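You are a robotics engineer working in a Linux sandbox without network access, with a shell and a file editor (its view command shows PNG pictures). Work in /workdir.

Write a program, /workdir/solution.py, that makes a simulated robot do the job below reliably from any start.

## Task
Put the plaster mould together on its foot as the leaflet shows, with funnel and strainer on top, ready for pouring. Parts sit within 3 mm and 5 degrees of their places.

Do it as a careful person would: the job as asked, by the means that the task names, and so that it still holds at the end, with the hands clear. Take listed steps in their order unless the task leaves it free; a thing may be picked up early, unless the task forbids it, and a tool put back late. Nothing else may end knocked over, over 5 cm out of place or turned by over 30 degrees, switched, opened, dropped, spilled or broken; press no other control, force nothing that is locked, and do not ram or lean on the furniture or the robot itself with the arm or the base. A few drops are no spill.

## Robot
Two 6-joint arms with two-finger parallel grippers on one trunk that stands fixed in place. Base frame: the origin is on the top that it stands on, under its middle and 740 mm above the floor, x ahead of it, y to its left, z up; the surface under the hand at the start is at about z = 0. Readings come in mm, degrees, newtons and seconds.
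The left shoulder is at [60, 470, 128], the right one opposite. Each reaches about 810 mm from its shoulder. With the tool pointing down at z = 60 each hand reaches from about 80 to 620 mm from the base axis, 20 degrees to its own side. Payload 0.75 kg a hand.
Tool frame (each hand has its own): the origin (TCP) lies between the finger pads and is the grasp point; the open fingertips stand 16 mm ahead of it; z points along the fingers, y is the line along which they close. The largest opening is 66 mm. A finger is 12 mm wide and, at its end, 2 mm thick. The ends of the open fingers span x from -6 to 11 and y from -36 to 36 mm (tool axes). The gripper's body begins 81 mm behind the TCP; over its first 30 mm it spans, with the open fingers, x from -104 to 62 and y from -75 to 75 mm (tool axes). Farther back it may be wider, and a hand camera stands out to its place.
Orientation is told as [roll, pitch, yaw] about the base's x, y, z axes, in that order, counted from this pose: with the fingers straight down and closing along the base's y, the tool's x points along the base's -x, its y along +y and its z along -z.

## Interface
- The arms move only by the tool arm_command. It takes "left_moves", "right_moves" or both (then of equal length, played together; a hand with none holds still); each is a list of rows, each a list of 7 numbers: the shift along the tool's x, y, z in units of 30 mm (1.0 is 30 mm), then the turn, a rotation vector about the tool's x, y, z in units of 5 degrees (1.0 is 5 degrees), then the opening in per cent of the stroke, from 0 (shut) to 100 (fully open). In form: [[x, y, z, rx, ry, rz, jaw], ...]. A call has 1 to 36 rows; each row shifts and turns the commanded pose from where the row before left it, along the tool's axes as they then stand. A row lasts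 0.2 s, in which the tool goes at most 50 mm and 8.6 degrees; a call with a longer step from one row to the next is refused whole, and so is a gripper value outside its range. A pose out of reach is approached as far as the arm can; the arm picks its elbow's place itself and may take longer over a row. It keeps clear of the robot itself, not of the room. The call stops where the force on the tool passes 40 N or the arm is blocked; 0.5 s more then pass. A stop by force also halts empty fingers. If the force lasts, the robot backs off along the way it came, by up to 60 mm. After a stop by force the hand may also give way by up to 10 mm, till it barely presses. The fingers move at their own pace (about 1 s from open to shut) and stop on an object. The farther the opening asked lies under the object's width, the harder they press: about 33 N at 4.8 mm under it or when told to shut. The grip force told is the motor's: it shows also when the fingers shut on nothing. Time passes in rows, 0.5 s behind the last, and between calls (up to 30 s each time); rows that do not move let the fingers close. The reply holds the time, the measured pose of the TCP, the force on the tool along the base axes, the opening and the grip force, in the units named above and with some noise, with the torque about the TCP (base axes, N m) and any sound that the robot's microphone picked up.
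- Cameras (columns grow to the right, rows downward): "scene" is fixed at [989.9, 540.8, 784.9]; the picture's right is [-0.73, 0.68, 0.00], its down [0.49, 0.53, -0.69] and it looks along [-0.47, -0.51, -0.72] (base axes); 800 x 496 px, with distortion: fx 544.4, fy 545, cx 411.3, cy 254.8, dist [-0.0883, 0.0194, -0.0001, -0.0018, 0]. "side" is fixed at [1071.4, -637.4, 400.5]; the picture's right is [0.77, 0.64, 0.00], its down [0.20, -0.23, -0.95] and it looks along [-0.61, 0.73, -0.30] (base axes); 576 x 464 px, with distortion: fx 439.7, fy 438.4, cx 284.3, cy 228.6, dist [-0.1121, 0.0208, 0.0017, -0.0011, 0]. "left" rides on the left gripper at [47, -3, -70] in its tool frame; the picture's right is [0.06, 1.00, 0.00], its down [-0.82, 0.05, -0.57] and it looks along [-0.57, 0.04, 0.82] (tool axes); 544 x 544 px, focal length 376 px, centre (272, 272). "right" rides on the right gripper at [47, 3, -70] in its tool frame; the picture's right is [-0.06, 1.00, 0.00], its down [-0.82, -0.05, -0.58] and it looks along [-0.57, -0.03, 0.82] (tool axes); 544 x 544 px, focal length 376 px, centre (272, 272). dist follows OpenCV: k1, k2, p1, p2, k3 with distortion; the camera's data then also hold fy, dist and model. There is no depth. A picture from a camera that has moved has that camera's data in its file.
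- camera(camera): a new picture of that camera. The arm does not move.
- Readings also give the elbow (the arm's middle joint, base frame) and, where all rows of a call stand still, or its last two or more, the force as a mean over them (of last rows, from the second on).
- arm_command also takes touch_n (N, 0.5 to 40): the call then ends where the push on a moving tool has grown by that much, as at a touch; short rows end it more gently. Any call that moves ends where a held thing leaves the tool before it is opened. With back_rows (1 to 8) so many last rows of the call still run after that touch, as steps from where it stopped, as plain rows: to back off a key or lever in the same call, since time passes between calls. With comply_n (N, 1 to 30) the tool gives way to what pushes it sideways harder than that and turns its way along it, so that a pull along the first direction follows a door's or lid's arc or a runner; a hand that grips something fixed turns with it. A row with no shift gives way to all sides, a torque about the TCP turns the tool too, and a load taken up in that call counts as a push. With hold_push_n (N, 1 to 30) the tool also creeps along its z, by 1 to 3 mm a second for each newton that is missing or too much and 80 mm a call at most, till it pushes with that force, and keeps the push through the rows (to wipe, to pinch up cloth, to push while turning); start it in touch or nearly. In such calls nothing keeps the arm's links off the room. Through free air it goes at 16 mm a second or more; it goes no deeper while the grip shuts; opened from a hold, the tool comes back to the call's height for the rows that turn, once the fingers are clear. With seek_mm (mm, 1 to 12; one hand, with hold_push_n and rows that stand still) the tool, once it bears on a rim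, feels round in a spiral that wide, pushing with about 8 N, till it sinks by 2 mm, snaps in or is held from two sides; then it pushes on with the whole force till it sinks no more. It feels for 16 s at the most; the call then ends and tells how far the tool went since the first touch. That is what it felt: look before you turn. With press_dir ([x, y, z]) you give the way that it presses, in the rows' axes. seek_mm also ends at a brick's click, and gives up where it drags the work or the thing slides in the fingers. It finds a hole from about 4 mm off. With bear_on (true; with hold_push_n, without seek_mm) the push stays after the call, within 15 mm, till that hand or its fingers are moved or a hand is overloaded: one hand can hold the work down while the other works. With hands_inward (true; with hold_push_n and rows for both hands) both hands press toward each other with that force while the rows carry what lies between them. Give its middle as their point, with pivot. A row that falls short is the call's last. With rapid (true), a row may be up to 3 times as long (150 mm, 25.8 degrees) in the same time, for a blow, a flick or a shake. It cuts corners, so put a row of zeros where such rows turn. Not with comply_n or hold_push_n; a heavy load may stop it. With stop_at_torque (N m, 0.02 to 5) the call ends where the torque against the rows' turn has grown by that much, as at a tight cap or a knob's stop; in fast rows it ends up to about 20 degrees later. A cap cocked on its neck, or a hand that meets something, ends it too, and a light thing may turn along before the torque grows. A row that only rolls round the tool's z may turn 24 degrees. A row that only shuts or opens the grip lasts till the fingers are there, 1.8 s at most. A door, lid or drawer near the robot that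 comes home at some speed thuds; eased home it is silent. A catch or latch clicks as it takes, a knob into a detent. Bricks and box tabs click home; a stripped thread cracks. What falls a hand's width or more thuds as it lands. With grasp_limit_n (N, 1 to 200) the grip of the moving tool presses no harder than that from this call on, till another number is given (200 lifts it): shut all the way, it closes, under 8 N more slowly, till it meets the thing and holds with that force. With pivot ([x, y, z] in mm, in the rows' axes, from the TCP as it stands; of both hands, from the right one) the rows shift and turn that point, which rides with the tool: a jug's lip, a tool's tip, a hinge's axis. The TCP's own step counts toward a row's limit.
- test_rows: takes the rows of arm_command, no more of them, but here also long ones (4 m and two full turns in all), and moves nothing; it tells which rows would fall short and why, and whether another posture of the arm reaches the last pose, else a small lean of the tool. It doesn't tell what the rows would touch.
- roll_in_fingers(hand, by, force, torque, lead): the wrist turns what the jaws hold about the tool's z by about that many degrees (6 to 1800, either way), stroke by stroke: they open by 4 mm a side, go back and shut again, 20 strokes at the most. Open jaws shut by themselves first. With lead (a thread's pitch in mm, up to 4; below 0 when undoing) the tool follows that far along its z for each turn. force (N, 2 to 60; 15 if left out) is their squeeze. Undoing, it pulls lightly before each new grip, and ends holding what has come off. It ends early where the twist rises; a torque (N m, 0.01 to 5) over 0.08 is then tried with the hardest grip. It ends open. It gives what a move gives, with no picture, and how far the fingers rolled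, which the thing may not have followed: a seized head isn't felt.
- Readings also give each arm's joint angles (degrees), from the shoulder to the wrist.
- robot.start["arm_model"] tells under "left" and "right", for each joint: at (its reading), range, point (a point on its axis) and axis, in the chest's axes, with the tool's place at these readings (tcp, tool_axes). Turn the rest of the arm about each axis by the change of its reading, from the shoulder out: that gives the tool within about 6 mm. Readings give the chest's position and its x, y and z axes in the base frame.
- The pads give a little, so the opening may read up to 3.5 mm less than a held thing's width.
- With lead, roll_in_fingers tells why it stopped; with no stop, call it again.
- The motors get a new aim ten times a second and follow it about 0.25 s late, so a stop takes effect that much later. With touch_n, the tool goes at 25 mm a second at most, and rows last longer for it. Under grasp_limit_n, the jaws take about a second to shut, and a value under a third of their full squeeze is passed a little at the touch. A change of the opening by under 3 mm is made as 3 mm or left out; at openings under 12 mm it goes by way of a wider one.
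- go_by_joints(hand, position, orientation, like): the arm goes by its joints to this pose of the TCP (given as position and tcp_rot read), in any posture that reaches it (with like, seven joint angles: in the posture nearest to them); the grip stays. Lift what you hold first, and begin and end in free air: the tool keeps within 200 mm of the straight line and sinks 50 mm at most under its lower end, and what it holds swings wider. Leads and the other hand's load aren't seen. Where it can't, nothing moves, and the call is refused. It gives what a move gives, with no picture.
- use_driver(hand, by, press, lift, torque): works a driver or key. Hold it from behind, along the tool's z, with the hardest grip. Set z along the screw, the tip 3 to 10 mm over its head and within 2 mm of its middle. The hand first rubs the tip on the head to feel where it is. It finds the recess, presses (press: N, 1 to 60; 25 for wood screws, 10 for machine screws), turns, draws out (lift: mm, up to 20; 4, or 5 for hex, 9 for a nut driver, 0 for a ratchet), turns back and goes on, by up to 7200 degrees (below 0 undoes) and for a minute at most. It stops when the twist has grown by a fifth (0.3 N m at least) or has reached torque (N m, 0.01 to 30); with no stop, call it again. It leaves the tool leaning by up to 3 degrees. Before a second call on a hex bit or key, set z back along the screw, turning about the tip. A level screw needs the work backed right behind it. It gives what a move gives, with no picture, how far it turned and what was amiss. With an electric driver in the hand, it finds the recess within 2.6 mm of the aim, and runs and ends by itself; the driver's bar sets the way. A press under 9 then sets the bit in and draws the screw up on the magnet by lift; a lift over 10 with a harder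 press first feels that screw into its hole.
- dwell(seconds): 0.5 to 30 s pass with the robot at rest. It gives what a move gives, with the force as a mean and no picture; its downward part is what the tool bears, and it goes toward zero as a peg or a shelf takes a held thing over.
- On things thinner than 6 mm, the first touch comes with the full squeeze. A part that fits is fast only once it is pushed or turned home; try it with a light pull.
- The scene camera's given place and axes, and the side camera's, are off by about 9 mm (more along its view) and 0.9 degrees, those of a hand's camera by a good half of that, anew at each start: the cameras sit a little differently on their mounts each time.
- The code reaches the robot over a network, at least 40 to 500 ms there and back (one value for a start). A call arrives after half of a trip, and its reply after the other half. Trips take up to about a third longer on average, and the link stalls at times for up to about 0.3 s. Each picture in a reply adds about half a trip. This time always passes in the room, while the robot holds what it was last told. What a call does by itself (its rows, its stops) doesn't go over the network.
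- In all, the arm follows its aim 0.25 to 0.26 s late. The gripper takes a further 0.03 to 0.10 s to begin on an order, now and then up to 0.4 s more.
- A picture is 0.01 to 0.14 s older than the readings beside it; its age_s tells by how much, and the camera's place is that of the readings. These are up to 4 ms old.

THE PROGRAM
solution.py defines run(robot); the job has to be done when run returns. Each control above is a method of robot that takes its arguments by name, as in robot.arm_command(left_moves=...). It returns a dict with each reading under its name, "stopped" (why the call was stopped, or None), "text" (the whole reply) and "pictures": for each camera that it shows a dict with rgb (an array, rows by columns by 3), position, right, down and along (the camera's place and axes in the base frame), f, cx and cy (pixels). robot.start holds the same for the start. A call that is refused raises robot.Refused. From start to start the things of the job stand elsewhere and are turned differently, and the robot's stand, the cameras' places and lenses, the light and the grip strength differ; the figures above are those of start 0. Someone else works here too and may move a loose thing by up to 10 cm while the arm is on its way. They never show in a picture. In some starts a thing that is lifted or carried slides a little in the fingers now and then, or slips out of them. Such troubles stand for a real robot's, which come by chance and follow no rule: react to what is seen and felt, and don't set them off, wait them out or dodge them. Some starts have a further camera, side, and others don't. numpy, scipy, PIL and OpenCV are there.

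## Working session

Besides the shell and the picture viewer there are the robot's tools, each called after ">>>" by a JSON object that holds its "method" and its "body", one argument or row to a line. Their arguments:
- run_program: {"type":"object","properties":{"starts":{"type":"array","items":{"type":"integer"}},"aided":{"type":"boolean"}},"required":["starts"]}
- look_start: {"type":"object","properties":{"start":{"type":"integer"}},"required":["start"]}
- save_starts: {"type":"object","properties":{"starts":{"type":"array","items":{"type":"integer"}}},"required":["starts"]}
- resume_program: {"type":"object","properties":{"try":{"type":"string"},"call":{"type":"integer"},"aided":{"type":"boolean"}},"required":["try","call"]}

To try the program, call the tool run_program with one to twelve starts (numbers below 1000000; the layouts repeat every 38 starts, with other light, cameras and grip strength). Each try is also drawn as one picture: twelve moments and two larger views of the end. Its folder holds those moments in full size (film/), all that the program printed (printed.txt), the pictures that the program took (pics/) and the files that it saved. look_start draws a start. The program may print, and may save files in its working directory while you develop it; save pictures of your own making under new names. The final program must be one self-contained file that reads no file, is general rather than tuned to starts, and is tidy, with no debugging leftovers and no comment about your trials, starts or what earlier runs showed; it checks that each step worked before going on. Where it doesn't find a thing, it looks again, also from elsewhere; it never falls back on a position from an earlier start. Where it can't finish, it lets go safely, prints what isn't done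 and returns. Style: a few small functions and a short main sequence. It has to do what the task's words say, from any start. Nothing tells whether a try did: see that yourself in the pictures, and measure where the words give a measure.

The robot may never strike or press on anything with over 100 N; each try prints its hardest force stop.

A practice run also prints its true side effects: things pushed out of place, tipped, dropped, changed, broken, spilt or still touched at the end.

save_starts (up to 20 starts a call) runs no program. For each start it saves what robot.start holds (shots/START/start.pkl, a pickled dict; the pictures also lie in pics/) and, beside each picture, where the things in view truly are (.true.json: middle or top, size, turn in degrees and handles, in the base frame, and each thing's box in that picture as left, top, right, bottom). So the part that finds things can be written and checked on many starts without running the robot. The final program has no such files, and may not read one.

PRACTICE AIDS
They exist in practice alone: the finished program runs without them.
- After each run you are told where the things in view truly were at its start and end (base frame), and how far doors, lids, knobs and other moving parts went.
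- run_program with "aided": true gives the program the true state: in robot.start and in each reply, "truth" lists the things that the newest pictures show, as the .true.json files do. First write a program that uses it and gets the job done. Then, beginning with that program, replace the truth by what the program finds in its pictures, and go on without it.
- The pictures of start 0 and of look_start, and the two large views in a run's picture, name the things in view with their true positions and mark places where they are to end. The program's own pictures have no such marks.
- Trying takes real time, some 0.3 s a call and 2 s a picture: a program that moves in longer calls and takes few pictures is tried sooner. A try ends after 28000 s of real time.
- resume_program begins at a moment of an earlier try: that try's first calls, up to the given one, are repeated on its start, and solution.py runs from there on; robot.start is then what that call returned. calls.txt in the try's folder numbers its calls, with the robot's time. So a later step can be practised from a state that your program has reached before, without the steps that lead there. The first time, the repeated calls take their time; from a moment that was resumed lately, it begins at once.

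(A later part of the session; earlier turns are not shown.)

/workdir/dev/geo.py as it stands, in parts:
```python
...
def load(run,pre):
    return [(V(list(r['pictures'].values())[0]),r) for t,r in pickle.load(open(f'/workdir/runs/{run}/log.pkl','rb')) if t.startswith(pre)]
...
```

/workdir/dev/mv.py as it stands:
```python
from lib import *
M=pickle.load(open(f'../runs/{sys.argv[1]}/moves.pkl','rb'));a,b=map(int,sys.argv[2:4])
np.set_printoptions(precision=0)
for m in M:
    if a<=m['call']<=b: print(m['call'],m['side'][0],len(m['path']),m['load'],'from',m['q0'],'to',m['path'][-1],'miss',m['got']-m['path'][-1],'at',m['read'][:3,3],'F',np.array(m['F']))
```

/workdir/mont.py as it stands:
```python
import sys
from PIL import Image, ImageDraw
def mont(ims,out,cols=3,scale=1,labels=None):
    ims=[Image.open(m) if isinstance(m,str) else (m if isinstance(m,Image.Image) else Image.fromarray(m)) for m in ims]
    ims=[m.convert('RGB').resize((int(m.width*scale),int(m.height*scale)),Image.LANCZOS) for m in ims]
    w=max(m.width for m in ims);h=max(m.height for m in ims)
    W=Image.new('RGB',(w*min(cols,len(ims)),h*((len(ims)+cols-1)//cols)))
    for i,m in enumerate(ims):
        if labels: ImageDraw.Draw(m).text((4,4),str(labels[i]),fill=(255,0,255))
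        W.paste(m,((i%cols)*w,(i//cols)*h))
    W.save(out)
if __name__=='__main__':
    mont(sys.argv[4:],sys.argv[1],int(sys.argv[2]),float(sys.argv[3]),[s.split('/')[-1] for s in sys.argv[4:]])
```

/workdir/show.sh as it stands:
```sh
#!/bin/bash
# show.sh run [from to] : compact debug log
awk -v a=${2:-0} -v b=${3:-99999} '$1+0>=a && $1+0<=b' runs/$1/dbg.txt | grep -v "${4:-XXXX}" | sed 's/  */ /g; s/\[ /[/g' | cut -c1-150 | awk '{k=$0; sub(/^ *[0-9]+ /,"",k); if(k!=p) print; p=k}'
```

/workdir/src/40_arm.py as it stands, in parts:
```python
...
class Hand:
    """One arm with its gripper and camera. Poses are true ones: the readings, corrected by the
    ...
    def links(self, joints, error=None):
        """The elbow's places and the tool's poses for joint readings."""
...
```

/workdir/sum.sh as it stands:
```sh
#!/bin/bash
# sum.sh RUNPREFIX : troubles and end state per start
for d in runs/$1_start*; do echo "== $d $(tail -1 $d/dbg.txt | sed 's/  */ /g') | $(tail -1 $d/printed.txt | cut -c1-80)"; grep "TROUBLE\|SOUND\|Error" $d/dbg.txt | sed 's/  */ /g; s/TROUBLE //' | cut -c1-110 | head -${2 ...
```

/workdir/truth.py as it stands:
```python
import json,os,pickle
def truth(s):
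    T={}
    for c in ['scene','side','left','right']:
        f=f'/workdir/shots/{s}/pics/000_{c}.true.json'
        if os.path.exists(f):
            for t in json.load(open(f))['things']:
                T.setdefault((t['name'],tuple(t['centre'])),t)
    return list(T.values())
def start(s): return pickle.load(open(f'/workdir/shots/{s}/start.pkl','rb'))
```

View /workdir/v/m.png

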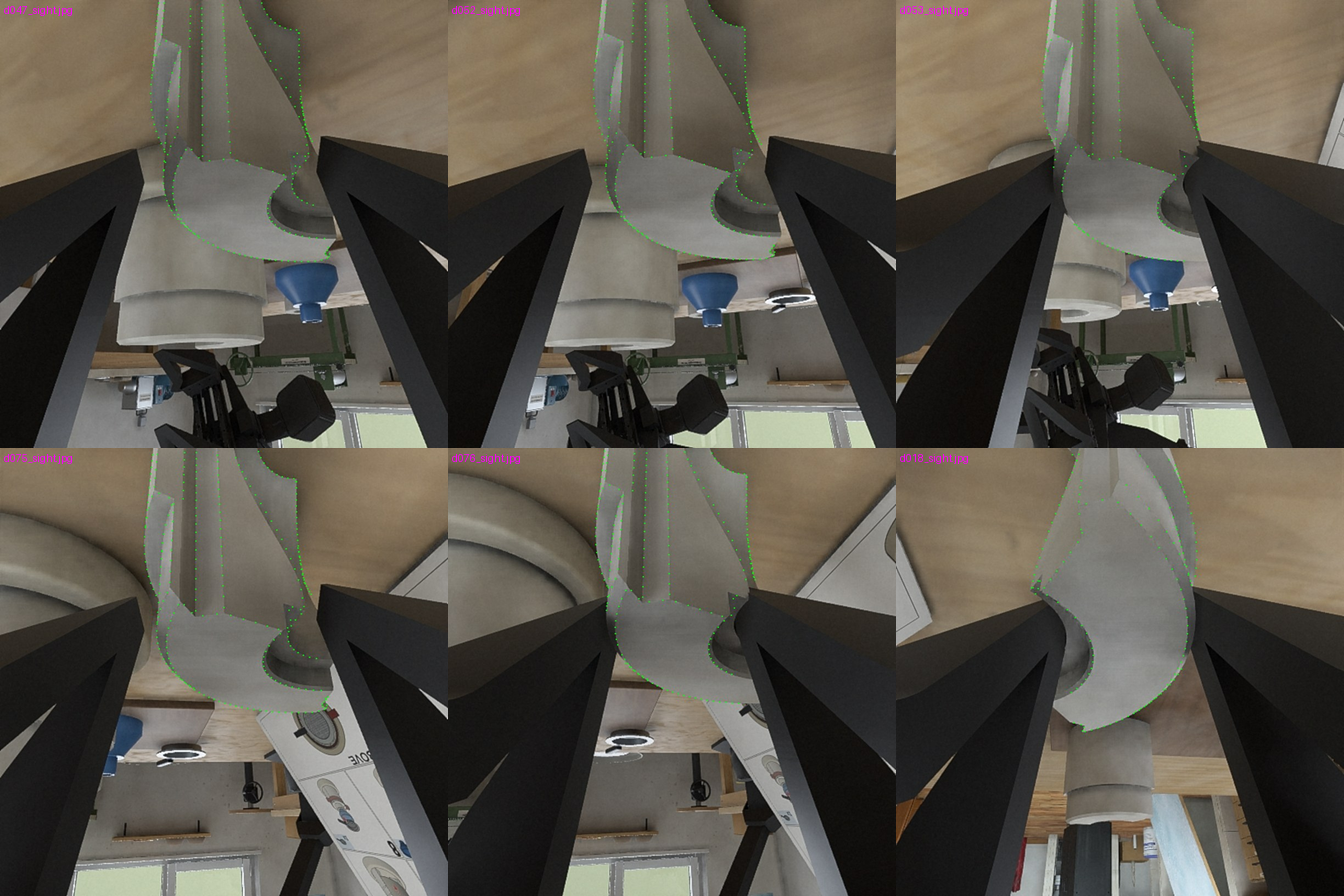

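```bash
cd /workdir/runs/019_start19 && python ../../mont.py ../../v/m.png 3 0.45 d005_survey.jpg d038_sight.jpg d041_sight.jpg
```

```text
(no output)
```

View /workdir/v/m.png

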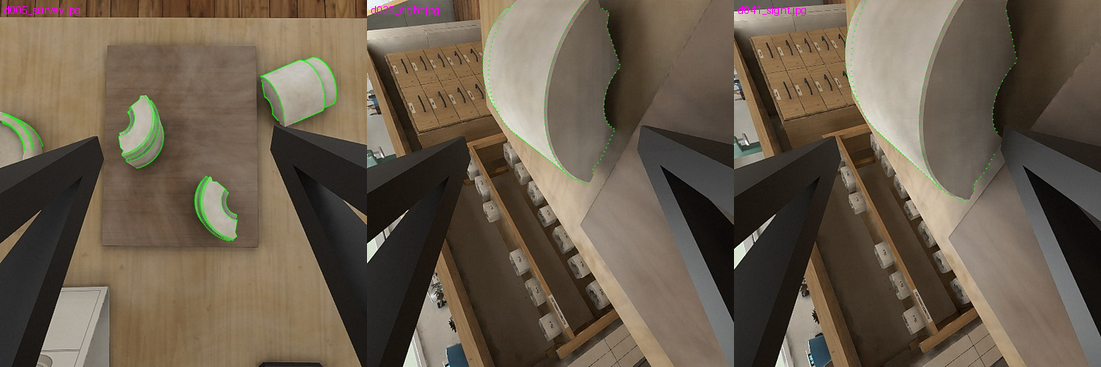

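```bash
cd /workdir && ./sum.sh 019 12 | grep -v "^ *[0-9]* the wall is not in the fingers" | tail -n +6; P="built\|locate\|survey\|foot \["; echo; ./show.sh 019_start34 0 2000 "$P" | grep -B7 -A1 "TROUBLE" | cut -c1-135
```

```text
 159 the wall is not where it was call 46
 223 the right arm cannot reach there call 72
 317 the right arm cannot reach there call 109
 324 the right arm cannot reach there call 112
 528 the wall does not go into its seat call 191
 559 the wall does not go into its seat call 210
 582 the wall does not go into its seat call 224
 606 the wall does not go into its seat call 239
 729 stopped in row 2 (left hand): the held thing left the tool call 303
 1058 stopped in row 5 (left hand): the held thing left the tool call 437
== runs/019_start19  6498 END cpu 1118 views 570 | Not in place: wall, hoop, collar, funnel, strainer
 722 stopped in row 1 (right hand): the force on the tool passed its limit at 40 N (the readings are from afte
 830 SOUND heard: thud, thud
 1103 the mould is not where it was call 393
 1370 the mould is not where it was call 458
== runs/019_start2  723 END cpu 84 views 108 | The mould is ready for pouring.
 202 stopped in row 5 (right hand): the held thing left the tool call 74
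== runs/019_start34  813 END cpu 102 views 118 | The mould is ready for pouring.
 309 stopped in row 10 (right hand): the held thing left the tool call 120
 428 stopped in row 1 (left hand): the held thing left the tool call 168
 761 the strainer is not seen in the hand call 323
== runs/019_start4  814 END cpu 82 views 125 | The mould is ready for pouring.
 142 the wall is not where it was call 50
 704 the strainer is not in its place call 307
 768 the strainer does not go into its seat call 335
== runs/019_start5  719 END cpu 77 views 116 | The mould is ready for pouring.
 406 the collar does not go into its seat call 186
 452 the funnel is not where it was call 206

 286 jaw left 44 -> 44.5
 289 PLAN wall table right cost 8.55 grip az -4 lean 31 goal [330.4 -40. 0. ] yaw 0.0 tilt 0.0 call 110
 297 sight 41 wall 0.90 moved [-0.5 -5.1 3.5 1. 0.6 -0.6] est-true [-5.4 -0. 1.4] yaw 42.4 truetilt 89
 302 sight 42 wall 0.88 moved [0.1 -0.3 -0.2 0.1 0.1 -0.1] est-true [-5.3 -0.4 1.1] yaw 29.8 truetilt 89
 303 sight 43 wall 0.88 moved [0.3 0.7 -0.1 -0. -0. -0.2] est-true [-5. -0.7 1. ] yaw 37.4 truetilt 89
 306 jaw right 0 -> 41.2
 306 STOPPED arm_command stopped in row 10 (right hand): the held thing left the tool; the commanded pose is now the measured one
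 309 TROUBLE stopped in row 10 (right hand): the held thing left the tool call 120
 311 jaw left 44 -> 44.5
--
 414 sight 50 wall 0.75 moved [3.2 -0.4 0.2 0.1 0.7 0.3] est-true [0.7 -0.2 -1.8] yaw 0.1 truetilt 0
 418 sight 51 wall 0.75 moved [0.2 -0.1 0.3 0. -0.1 -0. ] est-true [0.9 -0.2 -1.5] yaw 0.1 truetilt 0
 422 sight 52 wall 0.72 moved [0.1 -0. 0.2 0.1 0.1 -0. ] est-true [1. -0.2 -1.3] yaw 0.1 truetilt 0
 425 jaw left 0 -> 32.2
 426 sight 53 wall 0.77 moved [1.2 -0.5 0.1 -0. 0.2 1.5] est-true [0.9 -0.6 -1.4] yaw -0.7 truetilt 1
 426 PLAN wall seat left cost 0.00 grip az 12 lean 30 goal [469.7 32.7 20. ] yaw 0.1 tilt 0.0 call 167
 426 STOPPED arm_command stopped in row 1 (left hand): the held thing left the tool; the commanded pose is now the measured one
 428 TROUBLE stopped in row 1 (left hand): the held thing left the tool call 168
 430 jaw left 0 -> 0.0
--
 730 sight 106 strainer 0.75 moved [-0. -0.3 0.5 -1.5 0.5 -0. ] est-true [0.4 -1.2 2.7] yaw -0.9 truetilt 0
 732 sight 107 strainer 0.70 moved [0. 0.1 -0.5 1.5 0. 0.1] est-true [0.4 -1. 2.2] yaw -0.7 truetilt 0
 734 jaw left 0 -> 12.1
 736 sight 108 strainer 0.73 moved [0.9 0.1 1. 0.2 -0.3 -0.4] est-true [0.5 -1.2 3. ] yaw 0.0 truetilt 1
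 736 PLAN strainer seat left cost 0.00 grip az 0 lean 27 goal [469.3 32.7 166.5] yaw 90.0 tilt 0.0 call 316
 761 sight 110 strainer 0.41 moved [0. 0. 0. 0. 0. 0.] est-true [0.8 0.2 2.5] yaw -0.3 truetilt 4
 761 sight 110 strainer 0.34 moved [0. 0. 0. 0. 0. 0.] est-true [0.8 0.2 2.5] yaw -0.3 truetilt 4
 761 TROUBLE the strainer is not seen in the hand call 323
 765 jaw left 0 -> 11.9
```

```bash
cd /workdir && P="built\|locate\|survey\|foot \[\|funnel \[\|hoop \[\|collar \[\|strainer \["; ./show.sh 019_start34 311 385 "$P" | cut -c1-125; echo; ./show.sh 019_start16 195 335 "$P\|jaw" | cut -c1-125; cd dev; python mv.py 019_start16 66 73
```

```text
 311 jaw left 44 -> 44.5
 314 jaw left 58 -> 58.3
 318 jaw right 0 -> 0.0
 320 jaw right 14 -> 14.0
 334 wall [545.1 -416.1 -10.5] yaw 96.0 tilt 89.1 0.85 est-true [-8.5 2.2 -1.7] yaw 64.0 truetilt 89
 334 PLAN wall table right cost 9.34 grip az -4 lean 31 goal [330.4 -40. 0. ] yaw 0.0 tilt 0.0 call 129
 350 sight 45 wall 0.91 moved [3. -2. 3.5 0.7 0.2 -0.6] est-true [-5.4 0.2 1.9] yaw 47.6 truetilt 89
 352 sight 46 wall 0.89 moved [-0.2 -0.1 -0.4 0. 0.1 -0.1] est-true [-5.6 0.2 1.5] yaw 29.6 truetilt 89
 355 sight 47 wall 0.87 moved [0.2 -0.1 -0.3 -0. -0. 0. ] est-true [-5.4 0.1 1.3] yaw 36.1 truetilt 89
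 358 jaw right 0 -> 40.1
 361 sight 48 wall 0.81 moved [-0.8 0.7 3.4 3. -0.5 1.6] est-true [-4.9 0.3 1.7] yaw 12.3 truetilt 62
 361 PLAN wall table right cost 3.42 grip az -4 lean 31 goal [370.4 -80. 0. ] yaw 0.0 tilt 0.0 call 140
 380 sight 49 wall 0.78 moved [-0. 1.1 0.6 0.1 0.5 -0. ] est-true [-3.1 0.5 -1.4] yaw 0.2 truetilt 0

 200 sight 23 wall 0.85 moved [-0.4 -1.3 -0.6 -1.8 2. 0.9] est-true [-1.7 3.4 1.9] yaw -0.2 truetilt 4
 200 PLAN wall seat right cost 0.53 grip az 5 lean 24 goal [469.8 -19.1 20. ] yaw -118.9 tilt 0.0 call 61
 213 sight 25 wall 0.72 moved [6.8 -0. -1.4 -1. -5.5 -1.9] est-true [1.4 2.8 1.6] yaw 1.5 truetilt 10
 213 at [-40. -27.1 49.8] yaw -120.5 tilt 6.3 w 31.4 trim [0.1 -0.1 -0.1 -0.4 0.4 0.1]
 221 sight 26 wall 0.78 moved [-0.6 -1.1 -0.1 3.6 -3.5 -0.9] est-true [0.4 1.2 1.3] yaw 1.1 truetilt 6
 221 at [-6.2 -9.9 41.9] yaw -119.9 tilt 5.0 w 31.4 trim [0.1 -0.4 0.2 -0.2 -0.1 0. ]
 223 sight 27 wall 0.78 moved [0. -0.6 -0.6 0.3 -0.2 -0.1] est-true [0.2 1.9 1.1] yaw -0.1 truetilt 1
 223 at [-9.4 -10.5 39.3] yaw -119.1 tilt 0.4 w 31.4 trim [0. -0.5 0.4 -0.2 -0.2 -0. ]
 223 TROUBLE the right arm cannot reach there call 72
 232 sight 28 wall 0.79 moved [-1.3 1.4 -0. -0.4 -0.1 -0.7] est-true [-1. 3. 0.8] yaw -0.6 truetilt 1
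 232 PLAN wall table right cost 3.38 grip az 5 lean 24 goal [350.4 -120. 0. ] yaw 0.0 tilt 0.0 call 76
 251 sight 29 wall 0.79 moved [-0.4 -1.9 -0.1 -0. 0. -0.1] est-true [-2.9 2.6 -1.7] yaw 0.7 truetilt 1
 266 PLAN wall seat right cost 1.54 grip az 5 lean 24 goal [469.8 -19.1 20. ] yaw -118.9 tilt 0.0 call 86
 268 sight 30 wall 0.76 moved [-2.3 1.2 6. -1. 1.6 -0.6] est-true [-5.2 1.9 -1.1] yaw 0.5 truetilt 0
 272 sight 31 wall 0.72 moved [0.2 0. 0.2 -0.3 -0.1 -0. ] est-true [-5. 1.9 -0.9] yaw 0.5 truetilt 0
 275 sight 32 wall 0.74 moved [0.6 0.4 0. -0.2 -0.1 0. ] est-true [-4.4 2.3 -0.9] yaw 0.5 truetilt 0
 281 sight 33 wall 0.88 moved [0.9 -0.3 1.2 1.1 -0. 2.6] est-true [-3.3 2.9 -1.8] yaw 0.2 truetilt 1
 281 PLAN wall seat right cost 0.87 grip az 5 lean 24 goal [469.8 -19.1 20. ] yaw -118.9 tilt 0.0 call 96
 301 sight 35 wall 0.34 moved [0. 0. 0. 0. -0. 0.] est-true [-7.3 3.9 1.9] yaw 0.1 truetilt 8
 301 sight 35 wall 0.69 moved [7.6 -2.5 -0.8 -1. -8.1 0.4] est-true [0. 1.5 0.3] yaw 0.7 truetilt 8
 301 at [-40.7 -27.7 48.1] yaw -118.3 tilt 8.3 w 31.7 trim [-0. 0.1 -0.2 -0. 0.2 0.2]
 307 sight 36 wall 0.76 moved [0.7 -1.4 0.7 0.1 -0.3 0.3] est-true [0. 0.4 0.2] yaw 0.3 truetilt 0
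 307 at [-8.8 -12.2 39.2] yaw -118.7 tilt 0.2 w 31.7 trim [-0. -0. -0.3 -0. 0.2 0.1]
 310 sight 37 wall 0.74 moved [0.1 0. -0.2 0.1 -0. 0.1] est-true [0.7 0.9 0.7] yaw 0.4 truetilt 0
 310 at [-0.2 -0.4 37.8] yaw -118.6 tilt 0.2 w 31.7 trim [-0. 0. -0.5 -0. 0.4 0.2]
 314 sight 38 wall 0.76 moved [0.2 -0.8 -0.4 0.1 0.1 0.5] est-true [0.4 0.1 0.3] yaw 0.4 truetilt 0
 314 at [0.4 -0.2 20.4] yaw -118.6 tilt 0.2 w 31.7 trim [-0. 0. -0.5 -0. 0.4 0.2]
 317 TROUBLE the right arm cannot reach there call 109
 324 TROUBLE the right arm cannot reach there call 112
 324 PLAN wall seat left cost 1.30 grip az -5 lean 30 goal [469.8 -19.1 20. ] yaw -118.9 tilt 0.0 call 112
67 r 7 wall from [  57.   30.   67.  -23.   77. -106.] to [  52.   41.   48.  -16.   84. -116.] miss [-0.  0. -0. -0.  1. -0.] at [449. -59. 126.] F [-12. -16.  -6.]
68 r 3 wall from [  52.   41.   48.  -16.   85. -116.] to [  52.   41.   48.  -16.   84. -116.] miss [-0.  0. -0. -0.  1. -0.] at [449. -58. 126.] F [ 6.  7. -2.]
69 r 3 wall from [  52.   41.   48.  -16.   85. -116.] to [  52.   41.   48.  -16.   84. -116.] miss [ 0.  0. -0. -0.  0.  0.] at [450. -57. 126.] F [15. 19.  1.]
71 r 4 wall from [  52.   41.   48.  -16.   84. -115.] to [  52.   49.   33.  -15.   96. -120.] miss [ 0.  0. -1. -0.  0.  0.] at [452. -52. 126.] F [-14. -19.  -8.]
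```

```bash
cd /workdir && P="survey\|foot \[\|funnel \[\|hoop \[\|collar \[\|strainer \["; ./show.sh 019_start16 335 660 "$P\|jaw" | grep -v "sight" | cut -c1-125 | awk '$1<400 || $1>490' | head -70
```

```text
 357 PLAN wall seat left cost 0.00 grip az -5 lean 30 goal [469.8 -19.1 20. ] yaw -118.9 tilt 0.0 call 123
 370 locate 43 right [-1. -0.1 0.2 1.4 -0.6 1.1 -6.3 -2.6 0.8] [0.57, 0.0]
 370 at [0.2 0. 45. ] yaw -118.2 tilt 0.3 w 31.7 trim [-0.1 -0.2 -0.1 0.1 0.1 -0. ]
 373 at [-0.8 -1.4 29.5] yaw -120.3 tilt 1.0 w 31.7 trim [-0. -0.4 0.2 -0. -0.1 0.1]
 377 at [-1.7 2.1 38.2] yaw -117.5 tilt 0.7 w 31.7 trim [-0. -0.6 0.1 -0. -0.1 0. ]
 380 at [-0.5 -0.5 38.6] yaw -119.0 tilt 0.2 w 31.7 trim [-0. -0.6 0.3 0.1 -0.3 -0.1]
 384 at [0.9 -2.4 28.7] yaw -120.1 tilt 0.4 w 31.7 trim [-0. -0.6 0.3 0.1 -0.3 -0.1]
 387 at [1. -1.5 25.7] yaw -119.1 tilt 1.1 w 31.5 trim [-0. -0.6 0.3 0.1 -0.3 -0.1]
 391 at [1. -1.1 20.9] yaw -121.1 tilt 0.8 w 31.5 trim [-0. -0.6 0.3 0.1 -0.3 -0.1]
 397 built wall [0. 0.8 20.3] yaw 119.2 tilt 0.7 0.66 222 est-true [-0.2 -1. 0.6] yaw 0.2 truetilt 0 
 397 built wall [1.2 -1.2 20.5] yaw -122.8 tilt 0.6 0.73 451 est-true [0.4 -0.2 0.2] yaw 0.2 truetilt 0 
 397 PLAN wall air right cost 5.12 grip az -59 lean 90 goal [470. 71.2 230. ] yaw 30.0 tilt 0.0 call 144
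 507 locate 61 right [-1. 0. 0.2 1.9 -1.1 0.8 -8. -2.9 1.4] [0.52, 0.6, 0.68]
 507 at [51.1 32.1 46.2] yaw -2.0 tilt 1.6 w 33.2 trim [-0.2 -0.3 0.3 0.3 -0.1 -0. ]
 514 at [12.9 2.5 38.8] yaw -1.7 tilt 0.7 w 33.2 trim [-0.1 -0.9 0.6 -0.1 -0.3 0.2]
 517 at [0.8 0.1 35. ] yaw -1.8 tilt 0.2 w 33.2 trim [-0.1 -1. 0.4 0.1 -0.1 0.1]
 521 at [1.4 -2.1 27.5] yaw -1.6 tilt 0.7 w 33.2 trim [-0.1 -1. 0.4 0.1 -0.1 0.1]
 524 at [1.2 -2.1 28. ] yaw -1.5 tilt 0.7 w 33.2 trim [-0.1 -1. 0.4 0.1 -0.1 0.1]
 528 at [0.6 -2.7 28.7] yaw -0.7 tilt 1.3 w 33.1 trim [-0.1 -1. 0.4 0.1 -0.1 0.1]
 528 TROUBLE the wall does not go into its seat call 191
 536 PLAN wall seat left cost 0.00 grip az 25 lean 42 goal [470.4 -18.8 20. ] yaw -1.8 tilt 0.0 call 195
 538 locate 69 right [-0.9 0. 0.2 2.2 -1.1 0.9 -7.5 -4.4 1.2] [0.52, 0.65, 0.72]
 538 at [0.7 -0.7 54.3] yaw -1.3 tilt 1.4 w 33.1 trim [-0.1 -1. 0.4 0.1 -0.1 0.1]
 545 at [0.2 0.9 35.1] yaw -1.5 tilt 0.4 w 33.1 trim [-0.1 -0.7 0.4 -0.3 -0.3 0.3]
 548 at [0.8 -0.6 38.9] yaw -1.7 tilt 0.1 w 33.1 trim [-0.1 -0.8 0.5 -0.3 -0.4 0.3]
 551 at [1.2 -2.8 29.3] yaw -1.3 tilt 0.9 w 33.1 trim [-0.1 -0.8 0.5 -0.3 -0.4 0.3]
 555 at [1. -2.9 30.2] yaw -0.5 tilt 1.7 w 33.1 trim [-0.1 -0.8 0.5 -0.3 -0.4 0.3]
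 559 at [3.8 -6. 31.4] yaw 0.4 tilt 1.8 w 33.1 trim [-0.1 -0.8 0.5 -0.3 -0.4 0.3]
 559 TROUBLE the wall does not go into its seat call 210
 567 PLAN wall seat left cost 0.00 grip az 25 lean 42 goal [470.4 -18.8 20. ] yaw -1.8 tilt 0.0 call 214
 570 locate 77 right [-0.8 0. 0.2 2.2 -0.8 1. -5.8 -3.9 1.4] [0.56, 0.51, 0.66]
 570 at [3.7 -5.4 56.3] yaw 0.2 tilt 1.8 w 33.1 trim [-0.1 -0.8 0.5 -0.3 -0.4 0.3]
 575 at [0.9 0. 34.4] yaw -1.7 tilt 0.2 w 33.1 trim [-0.1 -0.6 0.6 -0.3 -0.3 0.4]
 578 at [3. -3.2 33. ] yaw -0.5 tilt 1.3 w 33.1 trim [-0.1 -0.6 0.6 -0.3 -0.3 0.4]
 582 at [4. -5.5 33.4] yaw -0.6 tilt 2.0 w 33.1 trim [-0.1 -0.6 0.6 -0.3 -0.3 0.4]
 582 TROUBLE the wall does not go into its seat call 224
 591 PLAN wall seat left cost 0.00 grip az 25 lean 42 goal [470.4 -18.8 20. ] yaw -1.8 tilt 0.0 call 228
 593 locate 83 right [-0.8 0.1 0.1 2.3 -0.6 1. -4.8 -4. 1.3] [0.53, 0.48, 0.73]
 593 at [4.2 -5.1 55.8] yaw -0.7 tilt 1.9 w 33.1 trim [-0.1 -0.6 0.6 -0.3 -0.3 0.4]
 596 at [1.5 0.7 33.5] yaw -1.4 tilt 0.1 w 33.1 trim [-0.1 -0.6 0.6 -0.3 -0.3 0.3]
 599 at [0.9 0.8 37.1] yaw -1.6 tilt 0.7 w 33.1 trim [-0.1 -0.6 0.5 -0.4 -0.2 0.6]
 603 at [2.6 -4. 33.1] yaw -0.6 tilt 1.9 w 33.1 trim [-0.1 -0.6 0.5 -0.4 -0.2 0.6]
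 606 at [3.6 -4.6 33.1] yaw -0.5 tilt 1.8 w 33.1 trim [-0.1 -0.6 0.5 -0.4 -0.2 0.6]
 606 TROUBLE the wall does not go into its seat call 239
 615 PLAN wall table left cost 4.84 grip az 25 lean 42 goal [571.4 52.3 0. ] yaw 15.0 tilt 0.0 call 243
 634 PLAN wall seat left cost 2.89 grip az 24 lean 36 goal [470.4 -18.8 20. ] yaw -1.8 tilt 0.0 call 252
 650 PLAN wall seat left cost 0.49 grip az 24 lean 36 goal [470.4 -18.8 20. ] yaw -1.8 tilt 0.0 call 262
 657 locate 95 right [-0.7 0.1 0.1 2.3 -0.6 0.7 -4. -3.8 1.3] [0.55, 0.42, 0.64]
 657 at [50.2 36. 49.8] yaw -1.0 tilt 0.8 w 33.4 trim [-0.1 -1. 1. 0.2 -0.5 0.2]
```

```bash
cd /workdir/dev && cat > mv2.py <<'E'
from lib import *
M=pickle.load(open(f'../runs/{sys.argv[1]}/moves.pkl','rb'));a,b=map(int,sys.argv[2:4])
class R: pass
r=R(); r.start=start(0); H={s:Hand(r,s) for s in('left','right')}
np.set_printoptions(precision=1)
for m in M:
    if a<=m['call']<=b:
        h=H[m['side']]; P=[h.links(q,m['error'])[1][:3,3] for q in (m['q0'],m['path'][-1],m['got'])]
        print(m['call'],m['side'][0],len(m['path']),'dq',m['path'][-1]-m['q0'],'missq',m['got']-m['path'][-1],'want',P[1]-P[0],'miss',P[2]-P[1],'F',np.round(m['F']))
E
python mv2.py 019_start16 176 190 | sed 's/  */ /g; s/\[ /[/g'; python mv2.py 019_start16 196 209 | sed 's/  */ /g; s/\[ /[/g'; python -c "
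import sys;sys.path.insert(0,'/workdir')
from truth import start
print(start(0)['arm_model']['left']['range'])"
```

```text
176 l 13 dq [-6.3 39.5 -43.9 -9.2 15.9 27. ] missq [-0.3 0.7 -0.7 0.9 0.3 -1. ] want [63.1 -154.4 -100.3] miss [-0.5 -1.5 -5. ] F [-17. 12. -0.]
177 r 20 dq [10.7 48.1 -24.1 40. -16.7 35.9] missq [0.2 0.1 0.1 0.1 0.8 -0.4] want [107.1 266.6 -190. ] miss [-4.5 1.3 -3.2] F [-10. -6. 1.]
180 l 7 dq [-4.4 -1.9 4.7 0.7 -3.8 -3.6] missq [-0.1 1. -0.7 0.5 0.3 0. ] want [-34.4 -29.6 -6.9] miss [0.8 -0.8 -7.6] F [20. -16. -0.]
181 l 3 dq [0.1 -1. 0.7 -0.5 -0.3 -0. ] missq [-0.1 0.3 0.1 0.2 -0.1 -0.2] want [-0.8 0.8 7.6] miss [-0.1 0.1 -4.1] F [19. -16. 0.]
182 l 3 dq [0.1 -0.3 -0.1 -0.2 0.1 0.2] missq [-0.1 0.2 -0.1 0.2 0.2 -0.3] want [0.1 -0.1 4.1] miss [-0.5 -0.3 -1.7] F [10. -8. -1.]
184 l 4 dq [-0.9 -2.4 4.8 -1.3 -3. 1.5] missq [0. 0. 0.4 -0.3 -0.4 0.2] want [-12.2 -1.8 -0.7] miss [-0.1 0.2 -2.6] F [18. -16. 0.]
186 l 8 dq [-0.1 0.8 1.6 -1. -2. 1.8] missq [0. -0.5 -0.4 0. 0.3 -0.4] want [-0.5 -0.4 -15.9] miss [0.7 -0.7 8.5] F [-3. 4. 5.]
188 l 7 dq [-0. 0.8 0.8 -0.2 -0.8 0.9] missq [0.1 -0.9 -0.4 -0.8 0.1 -0.5] want [-0.7 1. -13.5] miss [1.4 -1.6 13.6] F [7. -4. 10.]
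190 l 9 dq [-0.1 0.6 2.5 -1.2 -2.5 2.7] missq [0.1 -1.1 -0.8 -0.5 0.3 -1.4] want [-1.6 1.4 -18.7] miss [2. -2.5 18.2] F [6. -2. 13.]
196 r 3 dq [-0.1 -0.4 0.3 -1.1 -0.6 1. ] missq [0.1 0.2 -0.3 0.2 0.6 -0.1] want [2.6 -3.4 2. ] miss [-1.7 1.4 -1.5] F [11. 6. -2.]
199 l 4 dq [0. -0. 3.5 -2.8 -3.5 4.7] missq [-0. -0.3 -0. 0.1 0.1 0.1] want [-1.1 1.2 -15.7] miss [-0.1 -0. 3.1] F [9. -7. 0.]
200 l 3 dq [0. 0.3 0. -0.1 -0.1 -0.1] missq [-0. -0.2 0.4 0.3 -0.1 -0.1] want [0.1 0. -3.1] miss [-0.6 1.2 -1.2] F [-13. 9. 0.]
201 l 3 dq [0. 0.2 -0.4 -0.3 0.1 0.1] missq [-0.1 -0.1 -0.2 0.6 0.4 -0.6] want [0.6 -1.2 1.2] miss [-0.5 0.3 1.5] F [-11. 7. 0.]
203 l 3 dq [0.1 -0. -0.4 -0.4 0.2 0.5] missq [0. 0.1 -0.3 -0. 0.3 -0.1] want [0.7 -0.6 3. ] miss [0. -0.5 0.6] F [-5. 4. -0.]
205 l 9 dq [0. 1. 2.1 -2.2 -2.3 3.1] missq [0.1 -0.5 -0.5 -0.7 0.2 -0.6] want [-0.5 0.6 -19.9] miss [1. -2. 10.] F [6. -3. 8.]
207 l 8 dq [-0.1 0.5 1.7 -0.8 -1.6 2.4] missq [0.2 -0.8 -0.5 -1.5 -0.2 -0.6] want [-1.6 1.6 -14.8] miss [2.8 -2.4 14.8] F [2. -1. 10.]
209 l 9 dq [0. 0.5 3.3 -4.1 -2.8 7.1] missq [0.1 -1. -1.1 -1.4 -0.2 -1.5] want [-2.8 2.3 -20.4] miss [4.7 -4. 21.1] F [7. -4. 13.]
[[-175.0, 175.0], [-104.0, 70.0], [0.0, 0.0], [2.0, 178.0], [-175.0, 175.0], [-105.0, 126.0], [-175.0, 175.0]]
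```

```bash
cd /workdir/runs/019_start16 && python ../../mont.py ../../v/m.png 3 0.55 d064_sight.jpg d067_sight.jpg d075_sight.jpg
```

```text
(no output)
```

View /workdir/v/m.png

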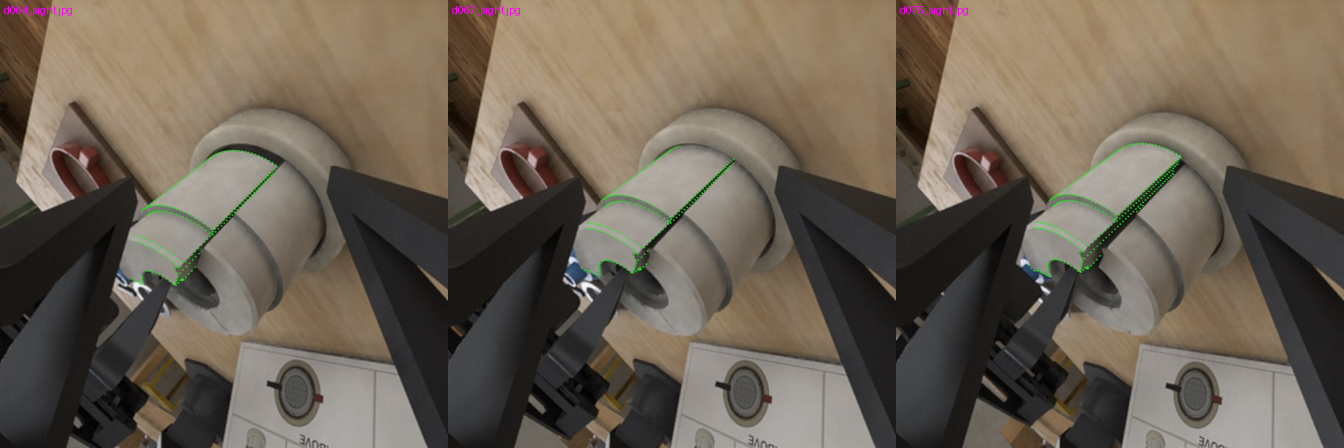

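```bash
cd /workdir && P="survey\|foot \[\|funnel \[\|hoop \[\|collar \[\|strainer \[\|built [whc]\|locate"; ./show.sh 019_start4 660 810 "$P" | sed 's/ trim.*//; s/moved \[[^]]*\]//' | cut -c1-125 | grep -v "sight.*truetilt [01]$"; echo;  ./show.sh 019_start5 370 440 "$P" | sed 's/ trim.*//; s/moved \[[^]]*\]//' | cut -c1-125 | grep -v "sight.*truetilt [01]$"
```

```text
 679 sight 101 strainer 0.78  est-true [-3.6 -2.4 1.2] yaw 2.3 truetilt 2
 679 at [8. -0.9 196.8] yaw 93.3 tilt 2.1 w 11.9
 684 at [2.2 1.3 183.5] yaw 90.3 tilt 0.4 w 11.9
 686 at [0.6 0.6 185.5] yaw 90.9 tilt 0.2 w 11.9
 689 at [2.3 0.6 168.3] yaw 89.2 tilt 0.7 w 11.9
 692 jaw left 26 -> 25.9
 704 TROUBLE the strainer is not in its place call 307
 708 jaw left 66 -> 65.8
 710 jaw right 66 -> 65.5
 710 PLAN strainer seat left cost 1.79 grip az -0 lean 36 goal [473.5 -19.2 166.5] yaw 90.0 tilt 0.0 call 309
 740 jaw left 0 -> 11.9
 741 PLAN strainer seat left cost 0.00 grip az -0 lean 36 goal [473.5 -19.2 166.5] yaw 90.0 tilt 0.0 call 323
 757 at [3.4 0.6 188.4] yaw 87.5 tilt 0.5 w 11.9
 762 at [-0.6 0.3 188.9] yaw 90.1 tilt 0.3 w 11.9
 765 sight 117 strainer 0.79  est-true [-1. -0.5 0.2] yaw 0.9 truetilt 2
 765 at [-0.1 -2.9 174.8] yaw 89.9 tilt 2.3 w 11.9
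 768 sight 118 strainer 0.79  est-true [-0.6 -0.1 -0. ] yaw 0.6 truetilt 7
 768 at [0.2 -3.1 172.5] yaw 89.6 tilt 6.5 w 11.9
 768 TROUBLE the strainer does not go into its seat call 335
 770 jaw left 0 -> 11.9
 772 sight 119 strainer 0.66  est-true [-3.9 5.5 2.6] yaw -1.0 truetilt 7
 774 jaw right 66 -> 65.5
 774 PLAN strainer seat left cost 0.72 grip az -0 lean 36 goal [473.5 -19.2 166.5] yaw 90.0 tilt 0.0 call 339
 777 sight 121 strainer 0.79  est-true [-0.6 -0.5 1.5] yaw -0.1 truetilt 7
 777 at [1. -3.7 198.4] yaw 88.9 tilt 7.4 w 11.9
 780 at [0.6 0. 185.8] yaw 91.2 tilt 0.3 w 11.9
 783 at [1.1 -1.1 168. ] yaw 90.0 tilt 0.2 w 11.9
 786 jaw left 26 -> 25.9

 372 jaw left 0 -> 56.6
 374 PLAN collar seat left cost 0.62 grip az 60 lean 24 goal [465.9 -20.1 103.5] yaw 90.0 tilt 0.0 call 172
 394 at [1.7 -1.6 135.9] yaw 90.0 tilt 1.2 w 56.6
 397 at [-0.3 -0.4 116. ] yaw 90.1 tilt 0.3 w 56.6
 400 at [2. 0.2 110.8] yaw 89.9 tilt 0.7 w 56.6
 402 at [3.1 -0.7 110.9] yaw 90.1 tilt 1.5 w 56.6
 406 sight 73 collar 0.79  est-true [0.1 -1.5 1.2] yaw 0.0 truetilt 2
 406 at [3.6 -1.7 111. ] yaw 89.9 tilt 2.1 w 56.6
 406 TROUBLE the collar does not go into its seat call 186
 409 jaw left 0 -> 56.6
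 410 sight 74 collar 0.56  est-true [1.2 -0.1 2.8] yaw 0.0 truetilt 2
 413 jaw right 66 -> 66.1
 413 PLAN collar seat left cost 0.81 grip az 60 lean 24 goal [465.9 -20.1 103.5] yaw 90.0 tilt 0.0 call 190
 415 sight 76 collar 0.82  est-true [-0. -0.4 0.8] yaw 0.0 truetilt 2
 415 at [4.5 0.6 135.6] yaw 90.1 tilt 2.1 w 56.6
 418 at [-0.5 0.6 115.6] yaw 90.0 tilt 0.5 w 56.6
 421 at [0.4 -0.4 104.8] yaw 90.0 tilt 0.2 w 56.6
 424 jaw left 66 -> 66.1
 427 PLAN funnel air left cost 2.90 grip az 90 lean 180 goal [400. 149.9 160. ] yaw 6.6 tilt 90.0 call 201
```

```bash
cd /workdir && ./show.sh 019_start4 688 712 "survey\|jaw" | cut -c1-125 | tail -16; cd dev; python mv2.py 019_start5 179 186 | sed 's/  */ /g; s/\[ /[/g'; python mv2.py 019_start4 331 336 | sed 's/  */ /g; s/\[ /[/g'; cd ../runs/019_start4; ls d10[5-9]* d11[0-2]*; python ../../mont.py ../../v/m.png 4 0.42 d10[5-9]_measure.jpg
```

```text
 694 built wall [0.8 0.2 19.5] yaw -120.0 tilt 0.4 0.77 112 est-true [0.2 0.7 -0.7] yaw 1.0 truetilt 0 
 694 built wall [0. 0.6 20.8] yaw -0.7 tilt 1.0 0.80 181 est-true [-1.2 1.5 0.4] yaw 1.3 truetilt 0 
 694 built hoop [0.6 -0.7 86.6] yaw 90.6 tilt 0.6 0.66 370 est-true [-0.4 0.2 0.6] yaw 1.6 truetilt 0 
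 694 built collar [0.7 -0.1 104.6] yaw 0.0 tilt 1.3 0.59 123 est-true [-0.1 0.2 0.8] yaw 0.0 truetilt 0 
 694 built funnel [1.2 1.8 113.8] yaw 15.0 tilt 0.8 0.61 155 est-true [-1. 0.4 -0.2] yaw 0.0 truetilt 0 
 694 built strainer [2.3 1.2 167.3] yaw 88.9 tilt 0.4 0.77 578 est-true [-1.3 0.2 -0.3] yaw 1.9 truetilt 0 WRONG
 704 built wall [1. -1.1 20.3] yaw 119.5 tilt 0.2 0.79 339 est-true [-0.5 -0.5 0.2] yaw 1.5 truetilt 0 
 704 built wall [1.4 -1. 20. ] yaw -120.8 tilt 0.4 0.68 187 est-true [0.2 0. -0.1] yaw 0.2 truetilt 0 
 704 built wall [1.4 -1.2 19.7] yaw 0.3 tilt 0.3 0.84 188 est-true [-0.6 0.8 -0.2] yaw 2.3 truetilt 0 
 704 built hoop [1.1 -1. 86.1] yaw 90.1 tilt 0.4 0.71 597 est-true [0. -0. 0.1] yaw 1.1 truetilt 0 
 704 built collar [0.4 -0.2 104. ] yaw -0.1 tilt 0.3 0.67 212 est-true [-0.5 -0.2 0.3] yaw 0.0 truetilt 0 
 704 built funnel [-0.1 0.8 113.5] yaw 15.0 tilt 0.6 0.53 181 est-true [-1.8 -0.1 -0.5] yaw 0.0 truetilt 0 
 704 built strainer [2.2 1. 167.5] yaw 88.6 tilt 0.4 0.74 685 est-true [-1.2 0. -0.1] yaw 1.6 truetilt 0 WRONG
 704 sight 107 strainer 0.81 moved [0.4 0.2 0.2 0.1 -0. -0.8] est-true [-0.8 0.2 0.2] yaw 0.8 truetilt 0
 704 TROUBLE the strainer is not in its place call 307
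 710 PLAN strainer seat left cost 1.79 grip az -0 lean 36 goal [473.5 -19.2 166.5] yaw 90.0 tilt 0.0 call 309
179 l 4 dq [0.1 0.1 3. -0.3 -1.9 -0.3] missq [-0. 0.1 0.1 -0.1 0.1 -0.1] want [-1.1 1.2 -18.2] miss [-0.5 0.1 -2. ] F [3. -5. 4.]
181 l 7 dq [-0.1 -0.1 2.8 0.5 -2.5 -0.5] missq [0. -0.2 -1.1 0.4 0.8 0.3] want [0.2 0.2 -13.5] miss [1.9 0.7 8. ] F [14. -15. 6.]
183 l 7 dq [0. 0.1 2.1 -0.4 -1.7 -0.4] missq [-0. -0.7 -0.8 0.6 0.1 -0.1] want [-1.6 -0.2 -13.3] miss [2.4 -0.6 12.8] F [4. -6. 15.]
185 l 9 dq [0. 0.8 1.7 -0.5 -1.1 -0.1] missq [-0.1 -1.1 -0.9 0.7 0.2 0.1] want [-2.4 0.3 -18.2] miss [2.5 -0.9 17.9] F [-8. 9. 10.]
332 l 10 dq [0.1 0.2 4.1 -0.9 -3.4 2.3] missq [-0. -0.1 -0.9 -0.4 0.3 -0.2] want [0.8 -0.3 -23.3] miss [-0.1 -2.1 6.9] F [4. -2. 7.]
334 l 6 dq [-0.5 0.3 0.9 2.2 -0.6 -0.4] missq [0.1 -0.3 -0.1 -0.7 -0.3 0.3] want [-0.3 1.7 -11.7] miss [0.3 -1.6 5.1] F [4. -2. 8.]
d105_measure.jpg
d106_measure.jpg
d107_measure.jpg
d107_sight.jpg
d108_measure.jpg
d109_sight.jpg
d110_sight.jpg
d111_sight.jpg
d112_sight.jpg
```

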